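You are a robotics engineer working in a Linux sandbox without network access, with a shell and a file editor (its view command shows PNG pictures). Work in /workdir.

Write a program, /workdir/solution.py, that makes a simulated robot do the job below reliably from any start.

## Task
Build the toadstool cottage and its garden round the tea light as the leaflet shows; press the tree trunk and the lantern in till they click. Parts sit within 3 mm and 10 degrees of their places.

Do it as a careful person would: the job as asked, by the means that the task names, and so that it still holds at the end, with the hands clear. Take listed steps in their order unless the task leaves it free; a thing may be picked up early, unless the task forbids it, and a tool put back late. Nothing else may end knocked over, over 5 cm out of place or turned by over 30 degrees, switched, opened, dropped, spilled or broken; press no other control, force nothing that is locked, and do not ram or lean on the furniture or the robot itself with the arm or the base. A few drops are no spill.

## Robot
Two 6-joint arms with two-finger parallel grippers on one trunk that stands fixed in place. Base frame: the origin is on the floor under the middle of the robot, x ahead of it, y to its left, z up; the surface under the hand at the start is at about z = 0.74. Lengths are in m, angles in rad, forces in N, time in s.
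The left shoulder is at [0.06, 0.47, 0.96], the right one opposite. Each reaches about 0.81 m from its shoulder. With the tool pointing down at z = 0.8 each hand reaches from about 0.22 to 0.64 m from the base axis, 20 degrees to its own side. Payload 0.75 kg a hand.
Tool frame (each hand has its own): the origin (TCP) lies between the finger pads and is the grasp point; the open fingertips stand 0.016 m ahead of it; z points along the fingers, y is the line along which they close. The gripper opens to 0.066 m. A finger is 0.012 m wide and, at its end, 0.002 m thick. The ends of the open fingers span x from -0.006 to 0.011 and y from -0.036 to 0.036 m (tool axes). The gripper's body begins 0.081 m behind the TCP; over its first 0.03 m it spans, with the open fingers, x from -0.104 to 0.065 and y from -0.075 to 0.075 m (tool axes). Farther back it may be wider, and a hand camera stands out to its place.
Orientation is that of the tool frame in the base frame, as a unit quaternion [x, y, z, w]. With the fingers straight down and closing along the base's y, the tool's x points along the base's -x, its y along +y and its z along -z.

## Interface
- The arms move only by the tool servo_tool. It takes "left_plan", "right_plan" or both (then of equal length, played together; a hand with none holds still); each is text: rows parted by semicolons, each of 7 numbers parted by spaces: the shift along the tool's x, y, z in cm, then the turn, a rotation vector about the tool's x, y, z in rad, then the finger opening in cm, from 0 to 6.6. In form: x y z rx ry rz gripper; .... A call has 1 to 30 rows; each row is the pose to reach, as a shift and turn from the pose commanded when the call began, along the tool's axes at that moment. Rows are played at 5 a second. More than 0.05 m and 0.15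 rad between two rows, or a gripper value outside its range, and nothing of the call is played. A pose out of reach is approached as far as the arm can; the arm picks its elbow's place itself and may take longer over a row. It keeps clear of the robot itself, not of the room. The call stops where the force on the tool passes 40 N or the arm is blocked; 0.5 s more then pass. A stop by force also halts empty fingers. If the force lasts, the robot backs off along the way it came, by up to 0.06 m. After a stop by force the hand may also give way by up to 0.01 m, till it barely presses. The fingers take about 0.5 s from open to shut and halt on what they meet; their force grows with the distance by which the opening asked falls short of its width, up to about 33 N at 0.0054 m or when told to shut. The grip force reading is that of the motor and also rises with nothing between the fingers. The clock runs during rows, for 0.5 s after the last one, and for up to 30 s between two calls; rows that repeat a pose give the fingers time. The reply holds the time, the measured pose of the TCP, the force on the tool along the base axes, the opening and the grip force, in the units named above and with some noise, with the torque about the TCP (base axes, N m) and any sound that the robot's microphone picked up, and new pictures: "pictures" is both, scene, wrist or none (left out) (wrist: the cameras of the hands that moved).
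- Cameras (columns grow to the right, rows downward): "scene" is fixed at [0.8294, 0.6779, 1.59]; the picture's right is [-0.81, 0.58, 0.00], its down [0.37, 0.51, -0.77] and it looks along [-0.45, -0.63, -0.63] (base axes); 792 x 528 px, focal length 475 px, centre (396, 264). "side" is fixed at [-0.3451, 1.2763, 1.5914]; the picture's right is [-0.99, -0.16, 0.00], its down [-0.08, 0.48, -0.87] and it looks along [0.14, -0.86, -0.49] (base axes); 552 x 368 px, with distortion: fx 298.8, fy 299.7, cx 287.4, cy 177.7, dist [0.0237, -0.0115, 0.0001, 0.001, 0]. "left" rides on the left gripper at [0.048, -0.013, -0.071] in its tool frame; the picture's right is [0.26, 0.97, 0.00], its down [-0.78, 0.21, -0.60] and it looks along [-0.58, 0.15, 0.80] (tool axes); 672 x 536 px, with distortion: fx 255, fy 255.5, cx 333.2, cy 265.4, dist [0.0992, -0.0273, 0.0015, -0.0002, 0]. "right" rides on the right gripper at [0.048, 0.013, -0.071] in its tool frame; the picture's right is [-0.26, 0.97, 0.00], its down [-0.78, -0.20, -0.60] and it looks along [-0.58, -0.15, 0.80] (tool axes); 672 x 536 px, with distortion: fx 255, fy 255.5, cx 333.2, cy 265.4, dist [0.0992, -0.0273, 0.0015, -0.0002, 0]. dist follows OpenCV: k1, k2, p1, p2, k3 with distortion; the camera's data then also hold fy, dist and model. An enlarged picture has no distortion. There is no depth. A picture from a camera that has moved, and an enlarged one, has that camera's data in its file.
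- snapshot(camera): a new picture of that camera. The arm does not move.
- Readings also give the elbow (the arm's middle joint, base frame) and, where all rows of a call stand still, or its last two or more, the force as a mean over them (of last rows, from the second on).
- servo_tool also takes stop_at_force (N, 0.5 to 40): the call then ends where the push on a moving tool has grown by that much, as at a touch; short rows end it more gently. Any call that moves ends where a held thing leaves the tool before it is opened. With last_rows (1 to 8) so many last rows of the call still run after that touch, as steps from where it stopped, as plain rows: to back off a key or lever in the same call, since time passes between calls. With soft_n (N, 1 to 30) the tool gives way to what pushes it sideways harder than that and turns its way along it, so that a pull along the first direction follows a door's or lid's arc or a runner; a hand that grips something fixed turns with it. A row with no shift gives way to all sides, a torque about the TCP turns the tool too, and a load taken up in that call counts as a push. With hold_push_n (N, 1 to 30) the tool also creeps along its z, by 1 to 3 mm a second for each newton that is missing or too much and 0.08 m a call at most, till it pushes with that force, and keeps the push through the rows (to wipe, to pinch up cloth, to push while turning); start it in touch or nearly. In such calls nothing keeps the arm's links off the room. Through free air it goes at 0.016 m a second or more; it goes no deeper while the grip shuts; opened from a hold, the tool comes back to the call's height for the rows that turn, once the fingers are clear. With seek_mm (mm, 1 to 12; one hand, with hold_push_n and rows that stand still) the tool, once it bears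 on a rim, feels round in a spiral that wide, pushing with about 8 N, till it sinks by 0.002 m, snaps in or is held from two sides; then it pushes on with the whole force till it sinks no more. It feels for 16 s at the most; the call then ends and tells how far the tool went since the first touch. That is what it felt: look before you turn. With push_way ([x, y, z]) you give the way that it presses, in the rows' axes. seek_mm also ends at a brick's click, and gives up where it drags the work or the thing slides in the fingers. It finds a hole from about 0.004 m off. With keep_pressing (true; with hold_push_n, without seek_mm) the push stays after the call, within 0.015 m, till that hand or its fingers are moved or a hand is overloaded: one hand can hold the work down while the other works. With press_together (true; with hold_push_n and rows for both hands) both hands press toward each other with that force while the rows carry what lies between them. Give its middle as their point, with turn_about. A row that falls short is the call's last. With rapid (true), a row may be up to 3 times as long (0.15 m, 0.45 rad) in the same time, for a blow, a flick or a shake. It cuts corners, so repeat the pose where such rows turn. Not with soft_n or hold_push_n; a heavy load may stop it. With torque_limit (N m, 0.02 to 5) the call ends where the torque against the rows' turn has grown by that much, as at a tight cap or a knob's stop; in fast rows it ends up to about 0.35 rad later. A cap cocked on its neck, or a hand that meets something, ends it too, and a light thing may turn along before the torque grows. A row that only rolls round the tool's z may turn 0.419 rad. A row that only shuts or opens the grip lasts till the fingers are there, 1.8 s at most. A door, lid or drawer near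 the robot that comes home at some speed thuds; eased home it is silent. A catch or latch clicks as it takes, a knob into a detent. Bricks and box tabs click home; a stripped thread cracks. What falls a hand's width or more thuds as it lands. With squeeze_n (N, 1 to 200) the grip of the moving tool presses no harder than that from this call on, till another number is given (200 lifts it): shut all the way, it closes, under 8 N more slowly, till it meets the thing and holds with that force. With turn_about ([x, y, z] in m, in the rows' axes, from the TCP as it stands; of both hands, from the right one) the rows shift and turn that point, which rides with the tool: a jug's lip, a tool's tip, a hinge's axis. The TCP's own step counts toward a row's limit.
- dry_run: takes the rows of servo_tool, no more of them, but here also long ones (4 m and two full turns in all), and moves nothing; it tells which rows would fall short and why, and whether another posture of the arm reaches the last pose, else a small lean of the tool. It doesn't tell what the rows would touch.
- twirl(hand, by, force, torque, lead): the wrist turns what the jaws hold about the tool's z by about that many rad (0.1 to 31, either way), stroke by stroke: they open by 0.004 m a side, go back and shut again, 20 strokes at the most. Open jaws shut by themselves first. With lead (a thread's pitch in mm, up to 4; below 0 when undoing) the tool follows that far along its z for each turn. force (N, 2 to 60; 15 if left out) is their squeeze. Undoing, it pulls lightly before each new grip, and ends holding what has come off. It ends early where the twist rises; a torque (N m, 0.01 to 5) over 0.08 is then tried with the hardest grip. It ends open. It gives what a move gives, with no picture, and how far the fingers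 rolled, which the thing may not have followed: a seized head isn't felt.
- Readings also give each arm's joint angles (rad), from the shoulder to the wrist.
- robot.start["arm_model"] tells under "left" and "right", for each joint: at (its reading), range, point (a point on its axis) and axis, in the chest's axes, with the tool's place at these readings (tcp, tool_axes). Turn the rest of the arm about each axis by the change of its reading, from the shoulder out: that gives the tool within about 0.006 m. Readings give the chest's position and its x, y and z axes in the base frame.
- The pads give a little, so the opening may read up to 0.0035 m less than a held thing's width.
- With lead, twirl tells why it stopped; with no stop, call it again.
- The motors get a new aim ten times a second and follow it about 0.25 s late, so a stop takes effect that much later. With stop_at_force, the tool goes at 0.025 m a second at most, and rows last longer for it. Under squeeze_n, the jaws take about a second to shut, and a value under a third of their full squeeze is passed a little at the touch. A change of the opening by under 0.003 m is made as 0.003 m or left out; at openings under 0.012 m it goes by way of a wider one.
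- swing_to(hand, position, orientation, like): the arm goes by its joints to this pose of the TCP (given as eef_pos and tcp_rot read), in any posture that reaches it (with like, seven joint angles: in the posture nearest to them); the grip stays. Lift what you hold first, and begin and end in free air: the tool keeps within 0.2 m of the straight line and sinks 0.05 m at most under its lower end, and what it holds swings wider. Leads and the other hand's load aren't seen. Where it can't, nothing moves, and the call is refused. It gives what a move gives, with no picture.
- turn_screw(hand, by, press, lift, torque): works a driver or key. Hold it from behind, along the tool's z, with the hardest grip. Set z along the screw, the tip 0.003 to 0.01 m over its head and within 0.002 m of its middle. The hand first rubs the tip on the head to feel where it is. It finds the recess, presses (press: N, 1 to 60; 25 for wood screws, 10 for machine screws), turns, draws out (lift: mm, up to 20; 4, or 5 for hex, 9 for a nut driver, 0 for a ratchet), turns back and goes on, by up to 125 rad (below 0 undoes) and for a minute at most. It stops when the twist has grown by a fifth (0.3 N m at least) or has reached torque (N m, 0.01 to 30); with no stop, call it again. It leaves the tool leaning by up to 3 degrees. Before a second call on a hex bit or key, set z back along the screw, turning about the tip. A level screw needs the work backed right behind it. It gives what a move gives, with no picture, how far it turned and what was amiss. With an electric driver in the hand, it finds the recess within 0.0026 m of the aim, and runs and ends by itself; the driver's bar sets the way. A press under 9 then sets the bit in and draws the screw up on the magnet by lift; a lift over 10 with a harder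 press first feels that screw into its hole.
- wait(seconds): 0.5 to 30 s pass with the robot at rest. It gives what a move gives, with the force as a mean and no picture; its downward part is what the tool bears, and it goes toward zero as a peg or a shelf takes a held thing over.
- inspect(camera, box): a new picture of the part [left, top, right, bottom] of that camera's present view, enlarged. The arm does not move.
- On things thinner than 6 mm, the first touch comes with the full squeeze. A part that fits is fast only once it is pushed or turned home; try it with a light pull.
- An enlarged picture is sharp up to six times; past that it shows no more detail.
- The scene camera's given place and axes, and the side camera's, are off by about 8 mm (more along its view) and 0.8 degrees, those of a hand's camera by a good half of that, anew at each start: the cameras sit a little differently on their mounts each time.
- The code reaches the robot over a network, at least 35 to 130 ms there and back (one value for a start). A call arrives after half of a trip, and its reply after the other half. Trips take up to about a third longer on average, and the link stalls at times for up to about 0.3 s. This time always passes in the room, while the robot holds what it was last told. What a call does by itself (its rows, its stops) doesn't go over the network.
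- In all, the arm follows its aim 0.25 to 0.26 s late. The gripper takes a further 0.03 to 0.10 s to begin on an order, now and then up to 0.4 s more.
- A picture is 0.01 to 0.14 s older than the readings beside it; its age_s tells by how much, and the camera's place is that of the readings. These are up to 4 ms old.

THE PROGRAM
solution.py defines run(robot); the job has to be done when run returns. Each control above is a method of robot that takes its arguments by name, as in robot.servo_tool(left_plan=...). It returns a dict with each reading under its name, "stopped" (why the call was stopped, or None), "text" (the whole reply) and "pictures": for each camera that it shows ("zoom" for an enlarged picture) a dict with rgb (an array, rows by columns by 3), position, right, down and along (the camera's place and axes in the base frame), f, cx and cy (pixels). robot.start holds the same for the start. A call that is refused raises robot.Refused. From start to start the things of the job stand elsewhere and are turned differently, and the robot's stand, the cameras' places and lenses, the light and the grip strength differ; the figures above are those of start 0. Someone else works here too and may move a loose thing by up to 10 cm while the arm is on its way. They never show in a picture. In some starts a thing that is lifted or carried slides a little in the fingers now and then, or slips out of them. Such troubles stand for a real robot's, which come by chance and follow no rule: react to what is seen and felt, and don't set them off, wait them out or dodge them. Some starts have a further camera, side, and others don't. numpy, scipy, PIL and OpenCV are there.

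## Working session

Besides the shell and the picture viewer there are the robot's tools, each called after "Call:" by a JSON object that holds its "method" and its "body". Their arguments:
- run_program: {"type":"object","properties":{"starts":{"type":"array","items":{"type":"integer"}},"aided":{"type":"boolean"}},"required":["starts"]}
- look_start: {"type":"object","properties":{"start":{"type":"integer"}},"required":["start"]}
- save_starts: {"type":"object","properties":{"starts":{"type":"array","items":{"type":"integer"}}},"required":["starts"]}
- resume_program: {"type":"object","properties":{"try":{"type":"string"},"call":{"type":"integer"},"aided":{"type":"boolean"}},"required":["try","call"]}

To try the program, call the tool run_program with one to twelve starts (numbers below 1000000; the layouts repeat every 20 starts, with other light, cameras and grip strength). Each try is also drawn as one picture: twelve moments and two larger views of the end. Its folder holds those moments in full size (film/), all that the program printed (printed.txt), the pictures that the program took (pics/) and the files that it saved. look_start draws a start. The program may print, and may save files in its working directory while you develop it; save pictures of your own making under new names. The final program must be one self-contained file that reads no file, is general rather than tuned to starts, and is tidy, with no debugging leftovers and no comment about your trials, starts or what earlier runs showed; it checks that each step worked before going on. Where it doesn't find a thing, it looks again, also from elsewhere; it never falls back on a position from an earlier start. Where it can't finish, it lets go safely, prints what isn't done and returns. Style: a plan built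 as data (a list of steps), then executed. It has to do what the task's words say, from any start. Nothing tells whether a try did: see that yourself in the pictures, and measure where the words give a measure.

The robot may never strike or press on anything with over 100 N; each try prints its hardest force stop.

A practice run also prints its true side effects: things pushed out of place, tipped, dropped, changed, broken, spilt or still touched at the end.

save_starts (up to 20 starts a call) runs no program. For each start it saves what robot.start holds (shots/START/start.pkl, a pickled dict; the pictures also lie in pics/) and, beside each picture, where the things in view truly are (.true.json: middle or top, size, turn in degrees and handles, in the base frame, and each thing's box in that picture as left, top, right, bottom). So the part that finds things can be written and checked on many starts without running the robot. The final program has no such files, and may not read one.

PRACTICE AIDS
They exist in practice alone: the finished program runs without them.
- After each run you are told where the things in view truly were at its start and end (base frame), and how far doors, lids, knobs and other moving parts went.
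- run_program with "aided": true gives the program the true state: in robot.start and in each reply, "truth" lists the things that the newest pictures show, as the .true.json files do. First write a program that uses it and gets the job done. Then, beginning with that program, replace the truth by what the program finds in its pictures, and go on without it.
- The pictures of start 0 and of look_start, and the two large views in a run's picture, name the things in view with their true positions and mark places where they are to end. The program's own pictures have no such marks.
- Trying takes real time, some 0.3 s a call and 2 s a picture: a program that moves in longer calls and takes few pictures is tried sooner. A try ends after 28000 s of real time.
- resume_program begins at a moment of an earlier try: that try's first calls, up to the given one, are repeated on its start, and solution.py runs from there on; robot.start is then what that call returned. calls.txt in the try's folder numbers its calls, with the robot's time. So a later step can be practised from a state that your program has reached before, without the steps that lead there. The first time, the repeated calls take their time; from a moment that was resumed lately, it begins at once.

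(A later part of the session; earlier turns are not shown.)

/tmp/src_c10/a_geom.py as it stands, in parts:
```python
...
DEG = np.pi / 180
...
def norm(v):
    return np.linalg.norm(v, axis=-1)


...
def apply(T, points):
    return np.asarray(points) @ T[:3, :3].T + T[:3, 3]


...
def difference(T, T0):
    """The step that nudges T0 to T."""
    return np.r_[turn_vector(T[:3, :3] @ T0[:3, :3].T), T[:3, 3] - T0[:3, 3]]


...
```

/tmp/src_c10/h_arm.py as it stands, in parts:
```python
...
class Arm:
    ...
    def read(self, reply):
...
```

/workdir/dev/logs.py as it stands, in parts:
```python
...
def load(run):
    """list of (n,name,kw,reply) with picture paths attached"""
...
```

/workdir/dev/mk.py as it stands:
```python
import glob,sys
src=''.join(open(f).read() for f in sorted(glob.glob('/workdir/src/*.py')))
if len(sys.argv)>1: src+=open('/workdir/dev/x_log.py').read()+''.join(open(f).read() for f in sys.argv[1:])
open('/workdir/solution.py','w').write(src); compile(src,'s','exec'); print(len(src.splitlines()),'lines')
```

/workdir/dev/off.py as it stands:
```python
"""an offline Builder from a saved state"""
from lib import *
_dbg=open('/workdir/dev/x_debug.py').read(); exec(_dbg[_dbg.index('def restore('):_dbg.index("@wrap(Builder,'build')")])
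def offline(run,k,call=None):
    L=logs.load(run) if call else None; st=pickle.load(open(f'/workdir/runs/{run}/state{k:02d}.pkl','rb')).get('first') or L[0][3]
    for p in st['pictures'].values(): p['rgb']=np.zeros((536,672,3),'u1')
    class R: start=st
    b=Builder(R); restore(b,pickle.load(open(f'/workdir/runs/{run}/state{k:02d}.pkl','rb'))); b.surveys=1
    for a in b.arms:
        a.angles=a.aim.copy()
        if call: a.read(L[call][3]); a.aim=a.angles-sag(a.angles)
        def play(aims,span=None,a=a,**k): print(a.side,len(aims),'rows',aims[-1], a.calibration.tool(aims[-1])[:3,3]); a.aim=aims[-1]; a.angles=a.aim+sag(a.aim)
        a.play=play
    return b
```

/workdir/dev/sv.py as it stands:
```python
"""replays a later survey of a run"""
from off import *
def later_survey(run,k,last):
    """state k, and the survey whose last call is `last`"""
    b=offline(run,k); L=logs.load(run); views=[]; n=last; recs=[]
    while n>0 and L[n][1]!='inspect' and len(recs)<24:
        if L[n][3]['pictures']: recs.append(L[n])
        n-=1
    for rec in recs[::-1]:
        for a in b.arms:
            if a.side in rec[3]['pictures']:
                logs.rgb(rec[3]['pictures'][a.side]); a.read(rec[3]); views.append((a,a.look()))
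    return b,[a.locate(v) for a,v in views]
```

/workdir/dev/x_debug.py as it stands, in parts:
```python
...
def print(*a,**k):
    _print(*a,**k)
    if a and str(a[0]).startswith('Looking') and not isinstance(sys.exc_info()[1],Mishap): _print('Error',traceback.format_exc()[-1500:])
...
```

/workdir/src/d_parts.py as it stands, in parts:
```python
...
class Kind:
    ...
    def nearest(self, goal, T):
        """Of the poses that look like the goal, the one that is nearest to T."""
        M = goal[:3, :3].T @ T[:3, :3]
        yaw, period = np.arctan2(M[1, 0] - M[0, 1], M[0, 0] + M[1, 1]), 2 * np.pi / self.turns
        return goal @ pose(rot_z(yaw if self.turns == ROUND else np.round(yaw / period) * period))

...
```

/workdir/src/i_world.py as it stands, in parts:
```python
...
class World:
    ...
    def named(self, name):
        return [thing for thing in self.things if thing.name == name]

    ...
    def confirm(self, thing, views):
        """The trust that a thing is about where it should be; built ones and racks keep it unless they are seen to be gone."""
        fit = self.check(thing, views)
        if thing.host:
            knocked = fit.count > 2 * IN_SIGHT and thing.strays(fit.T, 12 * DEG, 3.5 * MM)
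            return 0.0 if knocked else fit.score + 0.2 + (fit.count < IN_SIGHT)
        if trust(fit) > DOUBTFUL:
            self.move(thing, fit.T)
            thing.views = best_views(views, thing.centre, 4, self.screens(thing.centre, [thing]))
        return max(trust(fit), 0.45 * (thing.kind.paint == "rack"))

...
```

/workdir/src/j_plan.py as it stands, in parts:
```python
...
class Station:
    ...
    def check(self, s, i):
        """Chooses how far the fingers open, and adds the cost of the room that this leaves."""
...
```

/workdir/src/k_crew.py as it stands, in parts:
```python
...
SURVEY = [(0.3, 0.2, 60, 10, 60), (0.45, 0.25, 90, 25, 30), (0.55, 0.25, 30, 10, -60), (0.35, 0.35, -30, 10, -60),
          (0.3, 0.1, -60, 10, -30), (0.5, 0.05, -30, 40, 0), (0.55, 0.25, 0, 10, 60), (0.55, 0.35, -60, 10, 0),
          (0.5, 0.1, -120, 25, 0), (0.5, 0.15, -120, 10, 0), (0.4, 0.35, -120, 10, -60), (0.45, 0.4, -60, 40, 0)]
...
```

```bash
cd /workdir; dev/py dev/mk.py; (timeout 500 dev/py dev/t_plan.py 0 1 2 3 4 5 > /tmp/o1.txt 2>&1 &) ; timeout 500 dev/py dev/t_case.py 68:111:1119:small_tier 67:114:1076:large_tier 62:102:291:window 62:115:1365:fence 76:120:1645:medium_tier 74:115:1101:fence 2>&1 | tail -30; cat /tmp/o1.txt
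```

```text
2538 lines
    68:111:1119:small_tier [553.04 -61.03   8.03] there is no way to take the small tier to its place 27s
    67:114:1076:large_tier [446.57 -62.92   7.97] right 7.0 [(False, [0.0, 0.0, 1.0], 'tilt 8', 'part 180', 'w 46/57'), (False, [0.0, 0.0, 1.0], 'tilt 8', 'part 180', 'w 46/57')] 23s
left 28 rows [-0.39  1.1   0.78 -1.14  1.27  2.87] [0.59 0.09 0.12]
left 1 rows [-0.39  1.1   0.78 -1.14  1.27  2.87] [0.59 0.09 0.12]
Traceback (most recent call last):
  File "/workdir/dev/t_case.py", line 21, in <module>
    p,leg=b.choose(step,seat_poses(step,W.vacancies(step)))
          ~~~~~~~~^^^^^^^^^^^^^^^^^^^^^^^^^^^^^^^^^^^^^^^^^
  File "/workdir/src/l_work.py", line 337, in choose
    self.uncover(loose, self.world.host_of(step))
    ~~~~~~~~~~~~^^^^^^^^^^^^^^^^^^^^^^^^^^^^^^^^^
  File "/workdir/src/l_work.py", line 344, in uncover
    self.set_aside(wall)
    ~~~~~~~~~~~~~~^^^^^^
  File "/workdir/src/l_work.py", line 127, in set_aside
    self.grasp(leg.arm, part, leg.holds[0])
    ~~~~~~~~~~^^^^^^^^^^^^^^^^^^^^^^^^^^^^^
  File "/workdir/src/l_work.py", line 47, in grasp
    self.study(arm, thing, hold, UNSEEN)
    ~~~~~~~~~~^^^^^^^^^^^^^^^^^^^^^^^^^^
  File "/workdir/src/l_work.py", line 23, in study
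    views = self.look(arm, corners(thing))
  File "/workdir/src/k_crew.py", line 116, in look
    close = arm.enlarge(points)
  File "/workdir/src/h_arm.py", line 262, in enlarge
    picture = self.robot.inspect(camera=self.side, box=box)["pictures"]["zoom"]
              ^^^^^^^^^^^^^^^^^^
AttributeError: type object 'R' has no attribute 'inspect'
```

```bash
cd /workdir; cat src/j_plan.py; cat dev/sv.py; cat dev/off.py
```

```text
# ---------------------------------------------------------------- what goes where

@dataclass
class Step:
    part: str
    host: str               # the thing that takes the part
    seats: list             # a pose in the host's frame for each such part
    depth: float            # how far it slides along its own axis to get there
    drop: float = 0.0       # how far above its seat it may be let go
    click: bool = False


def seat(x, y, z, yaw=0.0):
    return pose(rot_z(yaw), np.array([x, y, z]) * MM)


SPOT_SEATS = [pose(rot_z(k * 90 * DEG)) @ seat(26.5, 0, 25.6) @ pose(rot_y(SPOT_LEAN)) @ seat(0.25, 0, -10.35) for k in range(4)]
WINDOW_SEATS = [seat(0, y, 22, 90 * DEG) for y in (-24.55, 24.55)]
FENCE_SEATS = [seat(*place, LAWN_TOP - 10.2, yaw) for place, yaw in FENCE_PLACES]

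PLAN = [
    Step("tea light", "base", [seat(*PLINTH, LAWN_TOP)], 6 * MM, 3 * MM),
    Step("wall", "base", [seat(*PLINTH, LAWN_TOP)], 7 * MM, 2 * MM),
    Step("door", "wall", [seat(-24.55, 0, 6.4, 180 * DEG)], 43.6 * MM, 21 * MM),
    Step("window", "wall", WINDOW_SEATS, 28 * MM, 21 * MM),
    Step("roof", "wall", [seat(0, 0, 43.1)], 7 * MM),
    Step("spot", "roof", SPOT_SEATS, 10.35 * MM, 3 * MM),
    Step("trunk", "base", [seat(*TREE_HOLE, LAWN_TOP - 11)], 11 * MM, click=True),
    Step("large tier", "trunk", [seat(0, 0, 30.9, -90 * DEG)], 42 * MM, 18 * MM),
    Step("medium tier", "trunk", [seat(0, 0, 46.6, -90 * DEG)], 26.2 * MM, 12 * MM),
    Step("small tier", "trunk", [seat(0, 0, 61.6, -90 * DEG)], 11.2 * MM, 3 * MM),
    Step("fence", "base", FENCE_SEATS, 9.3 * MM, 3 * MM),
    Step("lantern", "base", [seat(*LANTERN_HOLE, LAWN_TOP - 11.15)], 11.15 * MM, click=True),
]


# ---------------------------------------------------------------- choosing grips
# A leeway from 0 to 1 gives up more and more of the margins that a plan should have.

SPARE_TRAVEL = np.array([0.12, 0.055, 0.12, 0.12, 0.12, 0.12])      # of each joint
LIFT = 35 * MM


class Grasps:
    """Poses of the tool in a thing's frame, with the width between the fingers and a cost."""

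    def __init__(self, shape, entries):
        self.shape = shape
        self.T, self.width, self.cost = (np.array(column) for column in zip(*entries))
        self.fitting = {}

    def fits(self, i):
        """Whether the shut fingers meet the thing with their tips first."""
        if i not in self.fitting:
            thing = Body(self.shape, np.eye(4))
            self.fitting[i] = min(body.gap(thing, MM) for body in hand(self.T[i], self.width[i])) > -0.8 * MM
        return self.fitting[i]


def grasps_from(kind, grips):
    entries = []
    for point, axis, width, cost in grips:
        for side in (1, -1) if kind.turns == 1 or kind.turns == 2 and axis[2] else (1,):
            y = side * np.array(axis, float)
            for angle in np.arange(0, 360, 7.5) * DEG:
                z = turn(y * angle) @ (FACE if y[2] else FOOT)
                R = np.c_[np.cross(y, z), y, z]
                entries.append((pose(R, np.array(point) * MM - R @ PAD), width * MM, cost))
    return Grasps(kind.shape, entries)


def strain(angles, leeway=0.0):
    """What a posture costs: little in the middle of the arm's reach, infinite where it won't do."""
    stretch, roll, pitch = angles[..., 2], np.abs(angles[..., 3]), angles[..., 4]
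    fine = (np.minimum(angles - LOWEST, HIGHEST - angles) > SPARE_TRAVEL * (1 - 0.7 * leeway)).all(-1) & clears_stand(angles)
    fine &= (stretch > 0.7 - 0.3 * leeway) & (pitch > 0.25 - 0.1 * leeway) & (roll < 2.1 + 0.3 * leeway)
    cost = 3 * np.maximum(1.15 - stretch, 0) ** 2 + 8 * np.maximum(0.6 - pitch, 0) ** 2 + 0.15 * roll ** 2 + 0.03 * angles[..., 5] ** 2
    return np.where(fine, cost, np.inf)


def headroom(world, tools, opening):
    """The heights of the fingers and of the palm above the mat or the table, for an array of tool poses."""
    tips = FINGER.points + np.multiply.outer(opening, (0, 0.5, 0))[..., None, :]
    heights = []
    for local in (np.concatenate([tips, tips * (1, -1, 1)], -2), PALM.points):
        points = local @ np.swapaxes(tools[:, :3, :3], 1, 2) + tools[:, None, :3, 3]
        heights.append((points[..., 2] - world.floor(points)).min(1))
    return heights


def room(bodies, obstacles, limit):
    return min([body.gap(other, limit) for body in bodies for other in obstacles], default=limit)


@dataclass
class Pose:
    """A pose at which a thing is taken or let go, so far above where it rests."""
    T: np.ndarray
    axis: np.ndarray        # along which it comes and goes
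    run: float = 0.0        # how far along the axis the hand has to find its way
    drop: float = 0.0
    cost: float = 0.0
    final: bool = False     # whether it is the thing's seat


class Station:
    """What each grasp costs an arm for a thing at one of several poses; room round the hand is checked on demand."""

    def __init__(self, world, arm, thing, grasps, poses, leeway=0.0):
        self.world, self.arm, self.thing, self.grasps = world, arm, thing, grasps
        self.least_room, self.last_resort = 0.3 - 0.25 * leeway, leeway >= 0.9
        turns = [pose(rot_z(2 * np.pi * k / thing.kind.turns)) for k in range(thing.kind.turns)]
        self.poses = [replace(entry, T=entry.T @ T) for entry in poses for T in turns]
        self.tools = np.array([shifted(entry.T, entry.axis * entry.drop) for entry in self.poses])[:, None] @ grasps.T
        self.costs, self.openings = np.full(self.tools.shape[:2], np.inf), {}
        s, i = np.nonzero((self.tools[..., 2, 2] < 0.1 * leeway - 0.3) & (np.abs(self.tools[..., 2, 1]) < 0.5 + 0.1 * leeway))
        if len(s):
            tools = self.tools[s, i]
            tips, palm = headroom(world, tools, grasps.width[i] + 8 * MM)
            above = tools.copy()
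            above[:, :3, 3] += np.array([entry.axis * (entry.run + 20 * MM) for entry in self.poses])[s]
            cost = np.maximum(strain(arm.calibration.angles(tools), leeway), strain(arm.calibration.angles(above), leeway + 0.3))
            cost += 4.8 * (1 + tools[:, 2, 2]) ** 2 + 4 * tools[:, 2, 1] ** 2
            cost += np.clip(1 - tips / (3 * MM), 0, 1) ** 2 + np.clip(1 - palm / 0.025, 0, 1) ** 2
            cost += np.array([entry.cost for entry in self.poses])[s]
            self.costs[s, i] = np.where((tips > (0.5 - leeway) * MM) & (palm > (6 - 3 * leeway) * MM), cost, np.inf)

    def check(self, s, i):
        """Chooses how far the fingers open, and adds the cost of the room that this leaves."""
        entry, tool, width = self.poses[s], self.tools[s, i], self.grasps.width[i]
        self.openings[s, i], best = None, 0.0
        if self.grasps.fits(i):
            thing, load = Body(self.thing.shape, entry.T), self.world.built_on(self.thing)
            obstacles = self.world.around(tool[:3, 3], 0.16, load) + [Body(part.shape, entry.T @ part.seat) for part in load[1:]]
            rises = np.arange(0, entry.run + 24 * MM, 7 * MM)
            brush = 3 * MM * (self.last_resort and not entry.run)     # how far a finger may push a neighbour aside
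            for play in np.multiply([11] + [21] * int(width < 7 * MM) + [6.5] + [4.5] * int(brush > 0), MM):
                opening = min(max(width + play, 13 * MM), WIDE_OPEN)
                least = min(1.0, (opening - width) / (9 * MM))
                for rise in rises:
                    *tips, palm = hand(shifted(tool, entry.axis * rise), opening)
                    shut = fingers(shifted(tool, entry.axis * rise), width) if rise < 8 * MM and entry.run else []
                    wanted = 4 * MM + min(rise / 5, 2.5 * MM)
                    least = min(least, (room(tips + shut, obstacles, wanted) + brush) / wanted, room(tips, [thing], 3 * MM) / (3 * MM))
                    if least > max(best, self.least_room) and rise in (rises[0], rises[-1]):
                        least = min(least, room([palm], [*obstacles, thing], 0.018) / 0.018)
                    if least <= max(best, self.least_room):
                        break
                if least > max(best, self.least_room):
                    self.openings[s, i], best = opening, least
                if best > 0.72:
                    break
        else:
            self.costs[:, i] = np.inf
        self.costs[s, i] += 5 * (1 - best) ** 2 if best else np.inf


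@dataclass
class Hold:
    pose: Pose
    tool: np.ndarray
    width: float
    opening: float


@dataclass
class Leg:
    """One grasp that takes a thing through some stations."""
    cost: float
    arm: Arm = None
    holds: list = ()


def cost_of(leg):
    return leg.cost


def best_leg(stations, limit=np.inf):
    grasps = stations[0].grasps
    for _ in range(1500):
        totals = grasps.cost + sum(station.costs.min(0) for station in stations)
        i = totals.argmin()
        if not totals[i] < limit:
            break
        chosen = [(station, station.costs[:, i].argmin()) for station in stations]
        unchecked = [(station, s) for station, s in chosen if (s, i) not in station.openings]
        if not unchecked:
            holds = [Hold(station.poses[s], station.tools[s, i], grasps.width[i], station.openings[s, i]) for station, s in chosen]
            return Leg(totals[i], stations[0].arm, holds)
        station, s = unchecked[-1]
        station.check(s, i)
    return Leg(np.inf)


def seat_poses(step, seats):
    drops = np.linspace(0, step.drop, int(np.ceil(step.drop / (3 * MM))) + 1)
    return [Pose(T, T[:3, 2], step.depth - drop, drop, drop / 0.012, True) for T in seats for drop in drops]


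def free_places(world, thing):
    """A few places on the mat where there is room to put a thing down and take it anew."""
    xs, ys = (np.arange(low + 0.05, high - 0.05, 0.015) for low, high in world.mat.T)
    places = np.array([(x, y, 0.005) for x in xs for y in ys])
    others = [other for other in world.things if other is not thing]
    free = np.min([other.shape.distance(apply(inverse(other.T), places)) for other in others], axis=0) - thing.shape.radius
    merit = np.minimum(free, 0.045) - 0.06 * np.abs(places[:, 0] - 0.38)
    return [places[(merit - 0.15 * np.abs(places[:, 1] - y)).argmax()] * (1, 1, 0) for y in (0.0, 0.14, -0.14)]


def layovers(world, thing, rests, drop=0.0, cost=0.0):
    """Poses in which a thing may be put down on the mat, with one of these directions of its own pointing down."""
    poses, kind = [], thing.kind
    for place in free_places(world, thing):
        for rest in rests:
            for yaw in np.arange(0, 360 / kind.turns if rest == FOOT else 360, 30) * DEG:
                R = rot_z(yaw) @ shortest_turn(rest, -UP)
                T = pose(R, [*(place - R @ kind.shape.centre)[:2], -(kind.shape.points @ R[2]).min()])
                poses.append(Pose(T, UP, MM, drop, cost))
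    return poses


def resting_poses(world, thing):
    """Poses in which a thing may be put down, the better ways first."""
    makeshifts = [layovers(world, thing, [rest], 6 * MM * (rest in thing.kind.leans[2:]), 3.5) for rest in thing.kind.makeshifts]
    return layovers(world, thing, thing.kind.layovers), sum(makeshifts, [])


def exits_of(world, thing):
    """The directions in which a loose thing can be lifted from where it lies: straight up first, if nothing hangs over it."""
    others = world.around(thing.centre, 0.1, world.built_on(thing))
    now, exits = room([thing], others, MM), []
    for axis in [UP] + [rot_z(azimuth * DEG) @ rot_y(50 * DEG) @ UP for azimuth in range(0, 360, 45) if now > -2.5 * MM]:
        way = [axis * LIFT * share for share in (0.2, 0.5, 1)] + [(axis + UP * share) * LIFT for share in (0.5, 1)]
        if room([Body(thing.shape, shifted(thing.T, shift)) for shift in way], others, MM) > min(now, 0) - 1.5 * MM:
            exits.append(Pose(thing.T, axis, cost=1.5 * (axis is not UP)))
    return exits or [Pose(thing.T, UP)]


def direct_leg(world, arms, thing, stops, leeway, grasps=None):
    """The best leg by either arm through one pose of each of the stops."""
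    grasps = grasps or thing.kind.grasps
    return min((best_leg([Station(world, arm, thing, grasps, poses, leeway) for poses in stops]) for arm in arms), key=cost_of)


def first_leg(world, arms, thing, exits, goals, leeway):
    """The leg that takes a thing by one of its exits to one of the goals, or to a layover if that makes it easier."""
    grasps = thing.kind.grasps
    starts, ends = ([Station(world, arm, thing, grasps, poses, leeway) for arm in arms] for poses in (exits, goals))
    best = min(map(best_leg, zip(starts, ends)), key=cost_of)
    if best.cost <= 4 + sum(min(best_leg([station], best.cost).cost for station in stations) for stations in (starts, ends)):
        return best

    def bound(sides):
        return sum(min((grasps.cost + a.costs.min(0) + b.costs.min(0)).min() for a, b in side) for side in sides)

    for poses in resting_poses(world, thing):
        options = []
        for layover in poses:
            stops = [[replace(layover, T=T, cost=1.5 + thing.moves)] for T in (layover.T, thing.kind.settled(layover.T))]
            middles = [Station(world, arm, thing, grasps, stops[0], leeway) for arm in arms]
            restarts = [Station(world, arm, thing, grasps, stops[1], leeway) for arm in arms] if thing.kind.leans else middles
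            options.append((list(zip(starts, middles)), list(zip(restarts, ends))))
        for _ in range(6):
            options.sort(key=bound)
            for sides in options[:4]:
                if bound(sides) < best.cost - 0.3:
                    there, on = (min((best_leg(pair, best.cost) for pair in side), key=cost_of) for side in sides)
                    best = min(best, replace(there, cost=there.cost + on.cost), key=cost_of)
            options = options[4:]
        if best.holds:
            break
    return best
"""replays a later survey of a run"""
from off import *
def later_survey(run,k,last):
    """state k, and the survey whose last call is `last`"""
    b=offline(run,k); L=logs.load(run); views=[]; n=last; recs=[]
    while n>0 and L[n][1]!='inspect' and len(recs)<24:
        if L[n][3]['pictures']: recs.append(L[n])
        n-=1
    for rec in recs[::-1]:
        for a in b.arms:
            if a.side in rec[3]['pictures']:
                logs.rgb(rec[3]['pictures'][a.side]); a.read(rec[3]); views.append((a,a.look()))
    return b,[a.locate(v) for a,v in views]
"""an offline Builder from a saved state"""
from lib import *
_dbg=open('/workdir/dev/x_debug.py').read(); exec(_dbg[_dbg.index('def restore('):_dbg.index("@wrap(Builder,'build')")])
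def offline(run,k,call=None):
    L=logs.load(run) if call else None; st=pickle.load(open(f'/workdir/runs/{run}/state{k:02d}.pkl','rb')).get('first') or L[0][3]
    for p in st['pictures'].values(): p['rgb']=np.zeros((536,672,3),'u1')
    class R: start=st
    b=Builder(R); restore(b,pickle.load(open(f'/workdir/runs/{run}/state{k:02d}.pkl','rb'))); b.surveys=1
    for a in b.arms:
        a.angles=a.aim.copy()
        if call: a.read(L[call][3]); a.aim=a.angles-sag(a.angles)
        def play(aims,span=None,a=a,**k): print(a.side,len(aims),'rows',aims[-1], a.calibration.tool(aims[-1])[:3,3]); a.aim=aims[-1]; a.angles=a.aim+sag(a.aim)
        a.play=play
    return b
```

```bash
cd /workdir; sleep 60; cat /tmp/o1.txt; cat dev/why.py; timeout 400 dev/py dev/t_case.py 62:115:1365:fence 76:120:1645:medium_tier 74:115:1101:fence 64:107:377:roof 2>&1 | tail -30; cat /tmp/o1.txt
```

```text
0 19s [1s] larg:3.4L8>8~ fenc:9.6R46u>45~ fenc:3.7L52>38u
1 12s [0s] wind:4.9L39>52ud21 larg:3.0L8>8~ smal:3.0L8>8~
2 25s [0s] door:6.3R38>38~ wind:7.9R8u>8u~ wind:3.7R53>52d12 spot:8.5L52>38u~[7s] spot:7.8R30>31u~ spot:4.4L14>67d3 larg:3.9L15>15~ smal:3.8L15>15~ fenc:9.5R47u>45~ fenc:3.5L52>37u
3 17s [0s] door:4.1L37>38d21 larg:3.8L20u>30ud18[7s] fenc:10.2R46u>45~ fenc:4.4L60>30u lant:3.5R20u>68
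4 17s [0s] larg:3.0L30u>30ud18[6s] fenc:10.1R46u>45~ fenc:4.2L60>30u
5 19s [1s] spot:3.6L51>31d3 larg:3.3L0>0~ fenc:9.6R46u>45~ fenc:3.6L38u>52
from t_case import *
run,k,last,part=sys.argv[1].split(':'); part=part.replace('_',' '); b=world_after('027_start'+run,int(k),int(last),False); W=b.world
step=[s for s in PLAN if s.part==part][0]
th=min(b.loose(step),key=lambda p:norm(p.centre-np.array(eval(sys.argv[2]))*MM)); print(th.centre*1e3,th.T[:3,2],'mat',W.mat*1e3,[ (a.calibration.shoulder[:3,3]*1e3) for a in b.arms])
ex=exits_of(W,th); print('exits',[np.round(e.axis,1).tolist() for e in ex],'room',[(getattr(o,'name','leaflet'),round(th.gap(o,0.02)*1e3,1)) for o in W.around(th.centre,0.03,[th])])
G=th.kind.all_grasps
for arm in b.arms:
    st=Station(W,arm,th,G,ex[:1],0.9); tools=st.tools.reshape(-1,4,4); w=np.tile(G.width,len(st.poses))
    ok=(tools[:,2,2]<-0.21)&(np.abs(tools[:,2,1])<0.59); tips,palm=headroom(W,tools,w+8*MM); ang=arm.calibration.angles(tools)
    a=ok&(tips>-0.4*MM); c=a&(palm>3.3*MM); d=c&~np.isnan(ang).any(1); e=d&np.isfinite(strain(ang,0.9))
    print(arm.side,'level',ok.sum(),'tips',a.sum(),'palm',c.sum(),'reach',d.sum(),'strain',e.sum(),'finite',np.isfinite(st.costs).sum())
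    if d.any() and not e.any(): print(ang[d][np.argsort(-ang[d][:,2])[:5]])
    rows=[]
    for s,i in np.argwhere(np.isfinite(st.costs))[::max(1,np.isfinite(st.costs).sum()//300)]:
        if G.fits(i):
            op=max(G.width[i]+4.5*MM,13*MM); *tp,pl=hand(st.tools[s,i],op); obs=W.around(th.centre,0.16,[th])
            rows.append((room(tp,obs,0.01)*1e3,room([pl],obs,0.02)*1e3,G.width[i]*1e3,np.degrees(np.arccos(-st.tools[s,i,2,2])),np.degrees(np.arcsin(abs(st.tools[s,i,2,1])))))
    print(np.array(sorted(rows,key=lambda r:-min(r[0],r[1]/3))[:4]))
    62:115:1365:fence [571.6    1.72  24.13] right 4.3 [(False, [0.0, 0.0, 1.0], 'tilt 37', 'part 91', 'w 40/51'), (False, [0.0, 0.0, 1.0], 'tilt 38', 'part 90', 'w 40/51')] 6s
    76:120:1645:medium_tier [675.68  55.12  -1.75] there is no way to take the medium tier to its place 8s
0 19s [1s] larg:3.4L8>8~ fenc:9.6R46u>45~ fenc:3.7L52>38u
1 12s [0s] wind:4.9L39>52ud21 larg:3.0L8>8~ smal:3.0L8>8~
2 25s [0s] door:6.3R38>38~ wind:7.9R8u>8u~ wind:3.7R53>52d12 spot:8.5L52>38u~[7s] spot:7.8R30>31u~ spot:4.4L14>67d3 larg:3.9L15>15~ smal:3.8L15>15~ fenc:9.5R47u>45~ fenc:3.5L52>37u
3 17s [0s] door:4.1L37>38d21 larg:3.8L20u>30ud18[7s] fenc:10.2R46u>45~ fenc:4.4L60>30u lant:3.5R20u>68
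4 17s [0s] larg:3.0L30u>30ud18[6s] fenc:10.1R46u>45~ fenc:4.2L60>30u
5 19s [1s] spot:3.6L51>31d3 larg:3.3L0>0~ fenc:9.6R46u>45~ fenc:3.6L38u>52
```

```bash
cd /workdir; cat src/d_parts.py
```

```text
# ---------------------------------------------------------------- the kit, in millimetres from the middle of each foot

LAWN_TOP = 20.0
PLINTH = np.array([12.0, 24.0])
TREE_HOLE, LANTERN_HOLE = (20.0, -54.0), (-26.0, -62.0)
FENCE_PLACES = [((-34.0, 62.0), -28 * DEG), ((-42.0, -18.0), 0.0)]
SPOT_LEAN = 28 * DEG


def ring_of(piece, count):
    return [piece.moved(rot_z(2 * np.pi * k / count)) for k in range(count)]


def hole(radius, x, y, z):
    return disc("hole", radius).moved(p=(x, y, z))


def base_shape():
    fence_holes = [np.r_[place, 0] + rot_z(yaw) @ [0, y, 0] for place, yaw in FENCE_PLACES for y in (-14, 14)]
    stones = [(-27, 24, 0.0), (-38, 22, 0.31), (-49, 25, -0.16)]
    return Shape([lathe("brown", [(61, 0, 0), (61, 8.6, 1)], 35, 64), lathe("lawn", [(58, 8, 0), (58, LAWN_TOP, 3.9)], 35, 64),
                  block("stone", (*(PLINTH - 20.3), 17), (*(PLINTH + 20.3), 26), 2)]
                 + [hole(2.32, x, y, 19.2) for x, y, _ in fence_holes]
                 + [hole(2.82, *place, 19.2) for place in (TREE_HOLE, LANTERN_HOLE)]
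                 + [mark("stone", circle(24) * (4.1, 6.8)).moved(rot_z(yaw), (x, y, 20.4)) for x, y, yaw in stones])


def light_shape():
    return Shape([lathe("white", [(15, 0, 0.3), (15, 16.4, 0.7)]),
                  lathe("flame", [(2.14, 16.4, 0), (3.9, 22, 0), (2.85, 26.6, 0), (0.68, 31.1, 0)], count=16)])


def wall_shape():
    """The door's slot faces -x, the windows' slots face along y."""
    def side(slot, sill):
        return [block("cream", (21, -28.1, 0), (28.1, 28.1, sill), 1.5),
                block("cream", (21, slot, 0), (28.1, 28.1, 50), 1.5), block("cream", (21, -slot, 0), (28.1, -28.1, 50), 1.5)]
    sides = [side(0, 50)[:1], side(10, 22), side(11.1, 6.4), side(10, 22)]
    return Shape([piece.moved(rot_z(k * 90 * DEG)) for k, pieces in enumerate(sides) for piece in pieces])


def panel(colour, half_width, core, height):
    """Two faces, square to x, with a groove between them for the wall."""
    face = block(colour, (4.05, -half_width, 0), (7, half_width, height), 1.1)
    return ring_of(face, 2) + [block(colour, (-4.5, -core, 0), (4.5, core, height), 0.4)]


def on_face(piece, y, z):
    return piece.moved(rot_y(90 * DEG) @ rot_z(90 * DEG), (7.3, y, z))


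def door_shape():
    return Shape(panel("brown", 14, 10.4, 35.5) + [on_face(disc("yellow", 4.3), 0, 27.4), on_face(disc("yellow", 2.4), 9, 14.7)])


def window_shape():
    panes = [block("yellow", (x * 6.5, y, z - 3.2), (x * 7.35, y * 9, z + 3.2)) for x in (-1, 1) for y in (-1, 1) for z in (6.05, 14.5)]
    return Shape(panel("blue", 13, 9.4, 20.5) + panes)


def roof_shape():
    profile = [(45.4, 0), (46.1, 2.5), (45.45, 7), (43, 13), (38.1, 19), (31.5, 24), (23.4, 28), (7, 31)]
    return Shape([lathe("red", [(r, z, 0) for r, z in profile], count=56), lathe("brown", [(7.5, 30, 0), (7.5, 50, 0.8)], count=24)]
                 + ring_of(disc("hole", 2.4).moved(rot_y(SPOT_LEAN), (26.5, 0, 25.6)), 4))


def peg(colour, radius, length):
    return lathe(colour, [(radius - 0.9, 0, 0), (radius, 1.3, 0), (radius, length, 0)], count=16)


def spot_shape():
    return Shape([peg("wood", 1.96, 12), lathe("white", [(8.3, 11.75, 1.76), (8.3, 20.1, 2.98)], count=32)])


def trunk_shape():
    return Shape([peg("wood", 2.5, 11.5), lathe("brown", [(7.7, 11, 0.5), (6.7, 30.9, 0.5)], count=24),
                  lathe("wood", [(2, 30, 0), (2, 71.5, 0), (1.06, 72.8, 0)], count=16)])


def tier_shape(colour, skirt, cone, lobe, bore):
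    """skirt: radius and height of the solid foot; lobe: how far the nine lobes reach, their radius and height."""
    reach, radius, height = lobe
    lobes = ring_of(lathe(colour, [(radius, 0, 1), (radius, height, 2.5)], count=16).moved(p=(reach - radius, 0, 0)), 9)
    pieces = [lathe(colour, [(skirt[0], 0, 1), (*skirt, 2)], count=27), lathe(colour, [(r, z, 0) for r, z in cone], count=27)]
    return Shape(pieces + lobes + ([hole(2.6, 0, 0, cone[-1][1] - 0.4)] if bore else []))


def fence_shape():
    """It runs along y."""
    posts = [block("white", (-3.57, y - 4.36, 9.3), (3.57, y + 4.36, 36.2), 2.7) for y in (-14, 0, 14)]
    rails = [block("white", (-2, -19.95, z - 2.24), (2, 19.95, z + 2.24), 1) for z in (17.3, 27.4)]
    return Shape(posts + rails + [peg("wood", 1.96, 10).moved(p=(0, y, 0)) for y in (-14, 14)])


def lantern_shape():
    return Shape([peg("wood", 2.5, 11.5), lathe("iron", [(6.07, 11.15, 0.5), (6.07, 16.3, 1.5)], count=24),
                  lathe("iron", [(3.2, 16, 0), (3.2, 38.5, 0)], count=16),
                  lathe("yellow", [(6.36, 38.1, 0.5), (6.97, 51.4, 0)], count=24),
                  lathe("iron", [(8.6, 51.4, 0.3), (2.6, 57.2, 0)], count=24)])


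@dataclass
class Kind:
    shape: Shape
    paint: str              # by which it is looked for
    count: int
    turns: int              # how often it repeats itself round its z axis
    rests: list             # those of its own directions that may point down when it lies about
    grips: list = ()        # the point between the fingertips, the axis they close along, its width, a cost
    mistakes: list = ()     # turns about its middle after which it looks much the same
    firm_grips: list = ()   # in which the fingers bear on a shoulder when they press
    odd_grips: list = ()    # that only serve to pick it up from where it has fallen
    leans: list = ()        # directions that may point down when it is let go, and from which it tips onto its foot
    reversible: bool = False    # whether it is the same upside down

    @property
    def layovers(self):
        """The ways in which it may be put down: things on pegs lie, the others stand."""
        return [rest for rest in self.rests if rest[0]][-1:] if "wood" in self.shape.colours else [FOOT]

    @property
    def makeshifts(self):
        """Worse ways in which it may be put down."""
        return self.leans or [rest for rest in self.rests if rest not in (FOOT, *self.layovers)]

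    @property
    def tilts(self):
        """Directions of its own, any of which may point down when it has fallen against something."""
        counts = {polar: max(round(12 * np.sin(polar) / self.turns), 1) for polar in np.arange(20, 180, 22) * DEG}
        return [tuple(rot_z(2 * np.pi * k / count / self.turns) @ rot_y(polar) @ FOOT) for polar, count in counts.items() for k in range(count)]

    def upright(self, T):
        return T @ pose(rot_x(np.pi), 2 * self.shape.centre) if self.reversible and T[2, 2] < 0 else T

    def settled(self, T):
        """The pose on the mat into which it sinks when it is let go at T."""
        rests = [T[:3, :3] @ rot_z(2 * np.pi * k / self.turns) @ unit(rest) for rest in self.rests for k in range(self.turns)]
        points = apply(T, self.shape.points)
        lowest = points[points[:, 2].argmin()]
        T = pose(shortest_turn(min(rests, key=UP.dot), -UP), lowest) @ shifted(T, -lowest)
        return shifted(T, -UP * apply(T, self.shape.points)[:, 2].min())

    def nearest(self, goal, T):
        """Of the poses that look like the goal, the one that is nearest to T."""
        M = goal[:3, :3].T @ T[:3, :3]
        yaw, period = np.arctan2(M[1, 0] - M[0, 1], M[0, 0] + M[1, 1]), 2 * np.pi / self.turns
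        return goal @ pose(rot_z(yaw if self.turns == ROUND else np.round(yaw / period) * period))

    @cached_property
    def painted(self):
        return Shape([piece for piece in self.shape.pieces if piece.colour == self.paint])

    @cached_property
    def grasps(self):
        return grasps_from(self, self.grips)

    @cached_property
    def firm_grasps(self):
        return grasps_from(self, self.firm_grips or self.grips)

    @cached_property
    def all_grasps(self):
        return grasps_from(self, [*self.grips, *((*grip, cost + 2) for *grip, cost in self.odd_grips)])


ROUND = 36
FOOT, HEAD, FACE, BACK, EDGE, OTHER_EDGE = (0, 0, -1), (0, 0, 1), (1, 0, 0), (-1, 0, 0), (0, 1, 0), (0, -1, 0)
TIER_LEANS = [(0.7, 0, -1), (1.6, 0, -1), (2.7, 0, -1)]
HALF_TURN, CUBE_TURNS = [rot_z(np.pi)], Rotation.create_group("O").as_matrix()


def across(*levels, period=10, cost=0.0):
    """Grips across the axis of a round thing, each given by its height and the width there."""
    return [((0, 0, z), rot_z(a * DEG)[:, 1], width, cost) for z, width in levels for a in range(0, period, 10)]


def panel_grips(height, aside, width):
    return ([((0, y, height - 4), FACE, 14, abs(y) * 0.03) for y in (-aside, 0, aside)]
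            + [((0, 0, z), EDGE, width, 1.5) for z in (height - 4, height / 2)])


def odd_panel_grips(height, width):
    sides = -width / 2 + 4, 0, width / 2 - 4
    return ([((0, y, z), FACE, 14, 0.0) for y in sides for z in (4, height / 2, height - 4)]
            + [((x, 0, z), EDGE, width, 0.0) for x in (-4, 4) for z in (4, height / 2, height - 4)]
            + [((x, y, height / 2), HEAD, height, 0.0) for x in (-3, 3) for y in (-6, 0, 6)])


def lengthwise(length, cost=0.0):
    """Grips on the two ends of a round thing."""
    return [((0, 0, length / 2), axis, length, cost) for axis in (HEAD, FOOT)]


WALL_GRIPS = ([((0, 0, 14), EDGE, 56.2, 0.0)]
              + [((x, 0, z), EDGE, 56.2, 0.3) for x in (-18, 18) for z in (24, 42)]
              + [((0, y, z), FACE, 56.2, 0.3) for y in (-19, 19) for z in (24, 42)] + [((24.55, 0, 44), FACE, 7.1, 1.0)])
FENCE_GRIPS = ([((0, y, 31.5), FACE, 7.1, abs(y) * 0.02) for y in (-14, 0, 14)]
               + [((x, 0, 28), EDGE, 39.9, 0.5 + abs(x) * 0.2) for x in (-2.5, 0, 2.5)])
ODD_FENCE_GRIPS = ([((0, y, z), FACE, 7.1, 0.0) for y in (-14, 0, 14) for z in (14, 23)] + [((0, y, 4), FACE, 3.9, 1.0) for y in (-14, 14)]
                   + [((x, 0, 17.3), EDGE, 39.9, 0.0) for x in (-2.5, 0, 2.5)] + [((x, 0, 22.75), HEAD, 26.9, 0.0) for x in (-2, 2)])
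POST_GRIPS = across((21, 6.4))
LANTERN_GRIPS = across((16, 12.1), (45, 13.5), (53, 17)) + POST_GRIPS + lengthwise(57.2, 1.5)
SPOT_GRIPS = across((17, 16.6)) + across((14, 16.6), cost=0.5) + across((6, 3.9), cost=1.5)

KINDS = {
    "base": Kind(base_shape(), "lawn", 1, 1, [FOOT], mistakes=HALF_TURN),
    "roof": Kind(roof_shape(), "red", 1, 4, [FOOT], across((45, 15), period=90)),
    "rack": Kind(Shape([block("rack", (-16, -93.2, 0), (16, 93.2, 14), 1)]), "rack", 2, 2, [FOOT]),
    "block": Kind(Shape([block("rack", (-17, -17.5, 0), (17, 17.5, 14), 1)]), "rack", 1, 4, [FOOT]),
    "wall": Kind(wall_shape(), "cream", 1, 1, [FOOT, FACE, BACK, EDGE, OTHER_EDGE], WALL_GRIPS, CUBE_TURNS),
    "tea light": Kind(light_shape(), "flame", 1, ROUND, [FOOT, FACE], across((13, 30), (9, 30))),
    "large tier": Kind(tier_shape("dark green", (22, 8.3), [(20.4, 7), (12, 14.5), (4, 15.7)], (23.4, 8.5, 8.6), True),
                       "dark green", 1, 9, [FOOT, (0.4, 0, 1)], across((6.5, 46), period=40),
                       odd_grips=lengthwise(15.7), leans=TIER_LEANS),
    "medium tier": Kind(tier_shape("green", (17.1, 8.2), [(15.9, 7), (7.8, 13.6), (3.8, 15)], (18.3, 5.8, 8.6), True),
                        "green", 1, 9, [FOOT, (0.5, 0, 1)], across((6.5, 36), period=40),
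                        odd_grips=lengthwise(15), leans=TIER_LEANS),
    "small tier": Kind(tier_shape("light green", (12.1, 7.8), [(11.2, 7), (3.35, 23.3), (2, 24.3)], (13.3, 3.6, 8.6), False),
                       "light green", 1, 9, [FOOT, (1, 0, 0.55)], across((6.5, 26.5), period=40),
                       odd_grips=lengthwise(24.3) + across((3, 26.5), period=40), leans=TIER_LEANS[:1]),
    "window": Kind(window_shape(), "blue", 2, 2, [FOOT, FACE, EDGE], panel_grips(20.5, 6, 26),
                   odd_grips=odd_panel_grips(20.5, 26), reversible=True),
    "door": Kind(door_shape(), "brown", 1, 1, [FOOT, BACK, FACE, EDGE, OTHER_EDGE], panel_grips(35.5, 7, 28), HALF_TURN,
                 odd_grips=odd_panel_grips(35.5, 28)),
    "lantern": Kind(lantern_shape(), "yellow", 1, ROUND, [(1, 0, -0.063), FOOT], LANTERN_GRIPS,
                    firm_grips=POST_GRIPS, odd_grips=across((5, 5), (30, 6.4))),
    "trunk": Kind(trunk_shape(), "brown", 1, ROUND, [FOOT, FACE], across((28, 13.8), (22, 14.4)),
                  odd_grips=across((5, 5), (15, 15.2), (38, 4), (50, 4), (65, 4))),
    "fence": Kind(fence_shape(), "white", 2, 2, [FOOT, FACE], FENCE_GRIPS, odd_grips=ODD_FENCE_GRIPS),
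    "spot": Kind(spot_shape(), "white", 4, ROUND, [FOOT, HEAD, FACE, (1, 0, -0.55)], SPOT_GRIPS,
                 odd_grips=lengthwise(20.1) + across((3, 3.9))),
}
```

```bash
cd /workdir; dev/py dev/why.py 68:111:1119:small_tier "[553,-61,8]"; dev/py dev/see.py 68:111:1119:[553,-61,8] 2>&1 | tail -3; cat dev/see.py | head -20
```

```text
[553.04 -61.03   8.03] [ 0.47 -0.75 -0.47] mat [[ 271. -341.]
 [ 591.  339.]] [array([ 63.91, 466.94, 209.85]), array([  62.16, -472.61,  211.71])]
exits [[0.0, 0.0, 1.0], [0.8, 0.0, 0.6], [0.5, 0.5, 0.6], [0.0, 0.8, 0.6], [-0.5, -0.5, 0.6], [-0.0, -0.8, 0.6], [0.5, -0.5, 0.6]] room [('base', np.float64(-1.7)), ('trunk', 20.0), ('leaflet', 20.0)]
left level 1106 tips 466 palm 359 reach 65 strain 48 finite 48
[[-11.75 -15.62  26.5   43.4   26.19]
 [-12.02 -21.21  26.5   39.94   8.81]
 [-12.48 -29.25  26.5   49.34  26.2 ]
 [-12.58 -22.38  26.5   39.48   0.01]]
right level 1106 tips 466 palm 359 reach 95 strain 66 finite 66
[[-2.12 -3.91 26.5  54.09 17.58]
 [-2.65 -2.75 26.5  54.09 17.58]
 [-2.76  4.8  26.5  40.44 17.58]
 [-2.9  -1.17 26.5  47.18 17.58]]
"""see.py run:state:last:[x,y,z] ... : four views of a place from a survey, one row for each"""
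from sv import *
rows=[]
for a in sys.argv[1:]:
    run,k,last,p=a.split(':'); b,views=later_survey('027_start'+run if len(run)<4 else run,int(k),int(last)); p=np.array(eval(p))*MM
    vs=best_views(views,p,5,[t for t in b.world.screens(p) if t.distance(p[None],1)>3*MM]); ims=[upright(v,p,0.11,300).rgb[:,:,::-1].copy() for v in vs]; ims+=[np.zeros((300,300,3),'u1')]*(5-len(ims))
    cv2.putText(ims[0],a,(3,15),0,0.5,(0,0,255),1); rows.append(np.hstack(ims))
cv2.imwrite('/tmp/a.png',np.vstack(rows))
```

View /tmp/a.png

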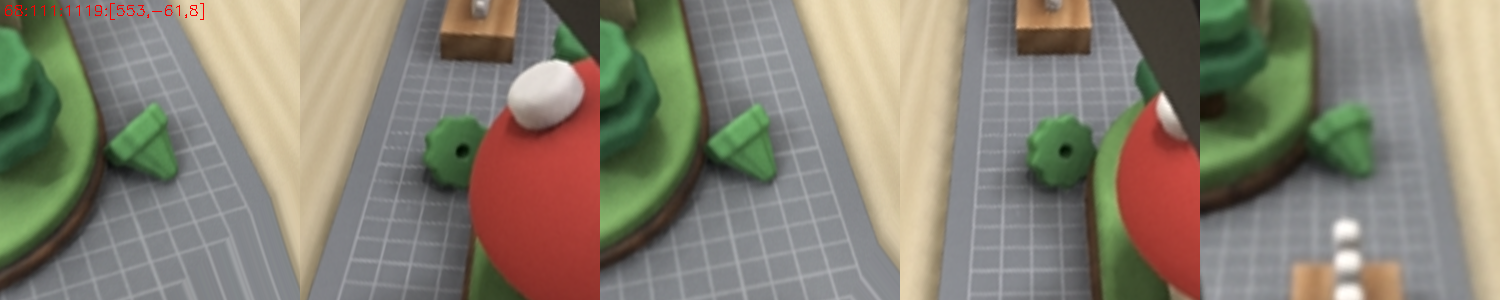

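```bash
cd /workdir; sed -i 's/brush = 3 \* MM \* (self.last_resort/brush = 4 * MM * (self.last_resort/' src/j_plan.py; cat > dev/t_knock.py <<'EOF'
from sv import *
import glob,re
for run in sys.argv[1:]:
    L=logs.load(run)
    for m in re.finditer(r'\[(\d+)\] SURVEY (\d+)',open(f'/workdir/runs/{run}/printed.txt').read()):
        last,k=int(m[1]),int(m[2])
        if k==100: continue
        b,views=later_survey(run,k,last); W=b.world
        base=W.named('base')[0]; W.confirm(base,views); out=[]
        for t in W.things:
            if t.host:
                f=W.check(t,views); g=t.kind.nearest(f.T,t.T); a=norm(difference(g,t.T)[:3])/DEG; d=norm(apply(g,t.shape.centre)-t.centre)*1e3
                if a>5 or d>1.5: out.append('%s %.2f/%d %.0fdeg %.1fmm'%(t.name,f.score,f.count,a,d))
        print(run,k,out,flush=True)
EOF
(timeout 550 dev/py dev/t_knock.py 026_start40 026_start43 026_start45 026_start46 026_start47 026_start49 > /tmp/o1.txt 2>&1 &); timeout 550 dev/py dev/t_knock.py 026_start51 026_start52 026_start55 026_start56 026_start58 026_start59; sleep 5; cat /tmp/o1.txt
```

```text
(no output)
```

```bash
cd /workdir; grep -a "SURVEY\|CONFIRM" runs/026_start40/printed.txt | cut -c1-400; ls runs/026_start40 | grep state | tr '\n' ' '
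```

```text
[32] CONFIRM []
[32] SURVEY new: 21 lack [] moved []
[716] CONFIRM ['tea light 0.00/0 0.0', 'door 0.75/81 1.6', 'window 0.00/0 0.0', 'window 0.00/0 0.0', 'spot 0.68/98 1.1', 'spot 0.80/97 1.4', 'spot 0.55/86 1.4', 'spot 0.71/75 1.2', 'large tier 0.00/0 0.0', 'medium tier 0.68/228 1.1']
[716] SURVEY new: [] lack [] moved [('window', 1.5), ('roof', 1.9), ('spot', 2.1), ('spot', 2.3), ('spot', 2.5), ('spot', 2.2)]
[851] CONFIRM ['tea light 0.00/0 0.0', 'door 0.73/60 2.0', 'window 0.00/0 0.0', 'window 0.00/0 0.0', 'spot 0.69/91 1.0', 'spot 0.76/96 1.1', 'spot 0.57/75 1.5', 'spot 0.72/75 1.1', 'large tier 0.00/0 0.0', 'medium tier 0.00/0 0.0', 'small tier 0.77/169 0.8', 'fence 0.51/139 0.6']
[851] SURVEY new: [('fence', [398.0, -190.0, 3.0])] lack [] moved []
[983] CONFIRM ['tea light 0.00/0 0.0', 'door 0.63/32 1.8', 'window 0.00/0 0.0', 'window 0.00/0 0.0', 'spot 0.69/94 1.2', 'spot 0.76/51 1.2', 'spot 0.59/73 1.5', 'spot 0.71/79 1.1', 'large tier 0.00/0 0.0', 'medium tier 0.00/0 0.0', 'small tier 0.73/165 1.0', 'fence 0.58/171 0.4', 'fence 0.60/144 0.4', 'lantern 0.74/242 0.4']
[983] SURVEY new: [] lack [] moved []
state00.pkl state01.pkl state02.pkl state03.pkl state04.pkl state05.pkl state06.pkl state07.pkl state08.pkl state09.pkl state10.pkl state11.pkl state12.pkl state13.pkl state14.pkl state15.pkl state16.pkl state17.pkl 
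```

```bash
cd /workdir; cat > dev/t_knock.py <<'EOF'
from sv import *
import glob,re
for run in sys.argv[1:]:
    ms=list(re.finditer(r'\[(\d+)\] SURVEY',open(f'/workdir/runs/{run}/printed.txt').read()))
    if not os.path.exists(f'/workdir/runs/{run}/state17.pkl'): continue
    b,views=later_survey(run,17,int(ms[-1][1])); W=b.world
    base=W.named('base')[0]; W.confirm(base,views); out=[]
    for t in W.things:
        if t.host:
            f=W.check(t,views); g=t.kind.nearest(f.T,t.T); a=norm(difference(g,t.T)[:3])/DEG; d=norm(apply(g,t.shape.centre)-t.centre)*1e3
            if a>4 or d>1.5 or t.name=='roof': out.append('%s %.2f/%d %.0fdeg %.1fmm'%(t.name,f.score,f.count,a,d))
    print(run,out,flush=True)
EOF
(timeout 550 dev/py dev/t_knock.py 026_start40 026_start43 026_start45 026_start46 026_start47 026_start49 > /tmp/o1.txt 2>&1 &); timeout 550 dev/py dev/t_knock.py 026_start51 026_start52 026_start55 026_start56 026_start58 026_start59; sleep 5; cat /tmp/o1.txt
```

```text
026_start52 ['roof 0.87/404 1deg 2.1mm', 'spot 0.76/87 3deg 2.6mm', 'spot 0.69/85 1deg 1.5mm', 'spot 0.72/45 3deg 1.6mm', 'spot 0.46/75 3deg 2.8mm', 'small tier 0.76/149 1deg 1.6mm']
026_start55 ['door 0.55/34 1deg 1.8mm', 'roof 0.86/337 1deg 1.5mm', 'spot 0.73/74 2deg 1.6mm', 'spot 0.69/73 2deg 1.6mm', 'spot 0.51/76 3deg 1.9mm']
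026_start58 ['door 0.57/79 1deg 1.8mm', 'roof 0.90/414 1deg 1.0mm', 'spot 0.74/76 3deg 1.6mm']
026_start59 ['door 0.53/32 1deg 1.8mm', 'roof 0.90/414 1deg 1.7mm', 'spot 0.73/77 1deg 2.1mm', 'spot 0.55/61 3deg 3.0mm', 'spot 0.78/79 3deg 1.9mm']
026_start40 ['door 0.63/32 1deg 2.0mm', 'roof 0.90/361 1deg 1.7mm', 'spot 0.76/51 2deg 1.5mm', 'spot 0.60/73 3deg 2.0mm']
026_start43 ['roof 0.87/414 1deg 1.5mm', 'spot 0.67/112 2deg 1.6mm', 'spot 0.64/80 4deg 1.9mm']
026_start45 ['door 0.51/74 1deg 1.8mm', 'roof 0.88/352 1deg 0.9mm']
026_start46 ['roof 0.87/249 1deg 1.8mm', 'spot 0.65/56 2deg 1.9mm', 'spot 0.74/44 2deg 2.3mm']
```

```bash
cd /workdir; sed -i 's/thing.strays(fit.T, 12 \* DEG, 3.5 \* MM)/thing.strays(fit.T, 12 * DEG, 4.5 * MM)/' src/i_world.py; rm -rf dev/src_c11; cp -r src dev/src_c11; dev/go
```

```text
2700 lines
```

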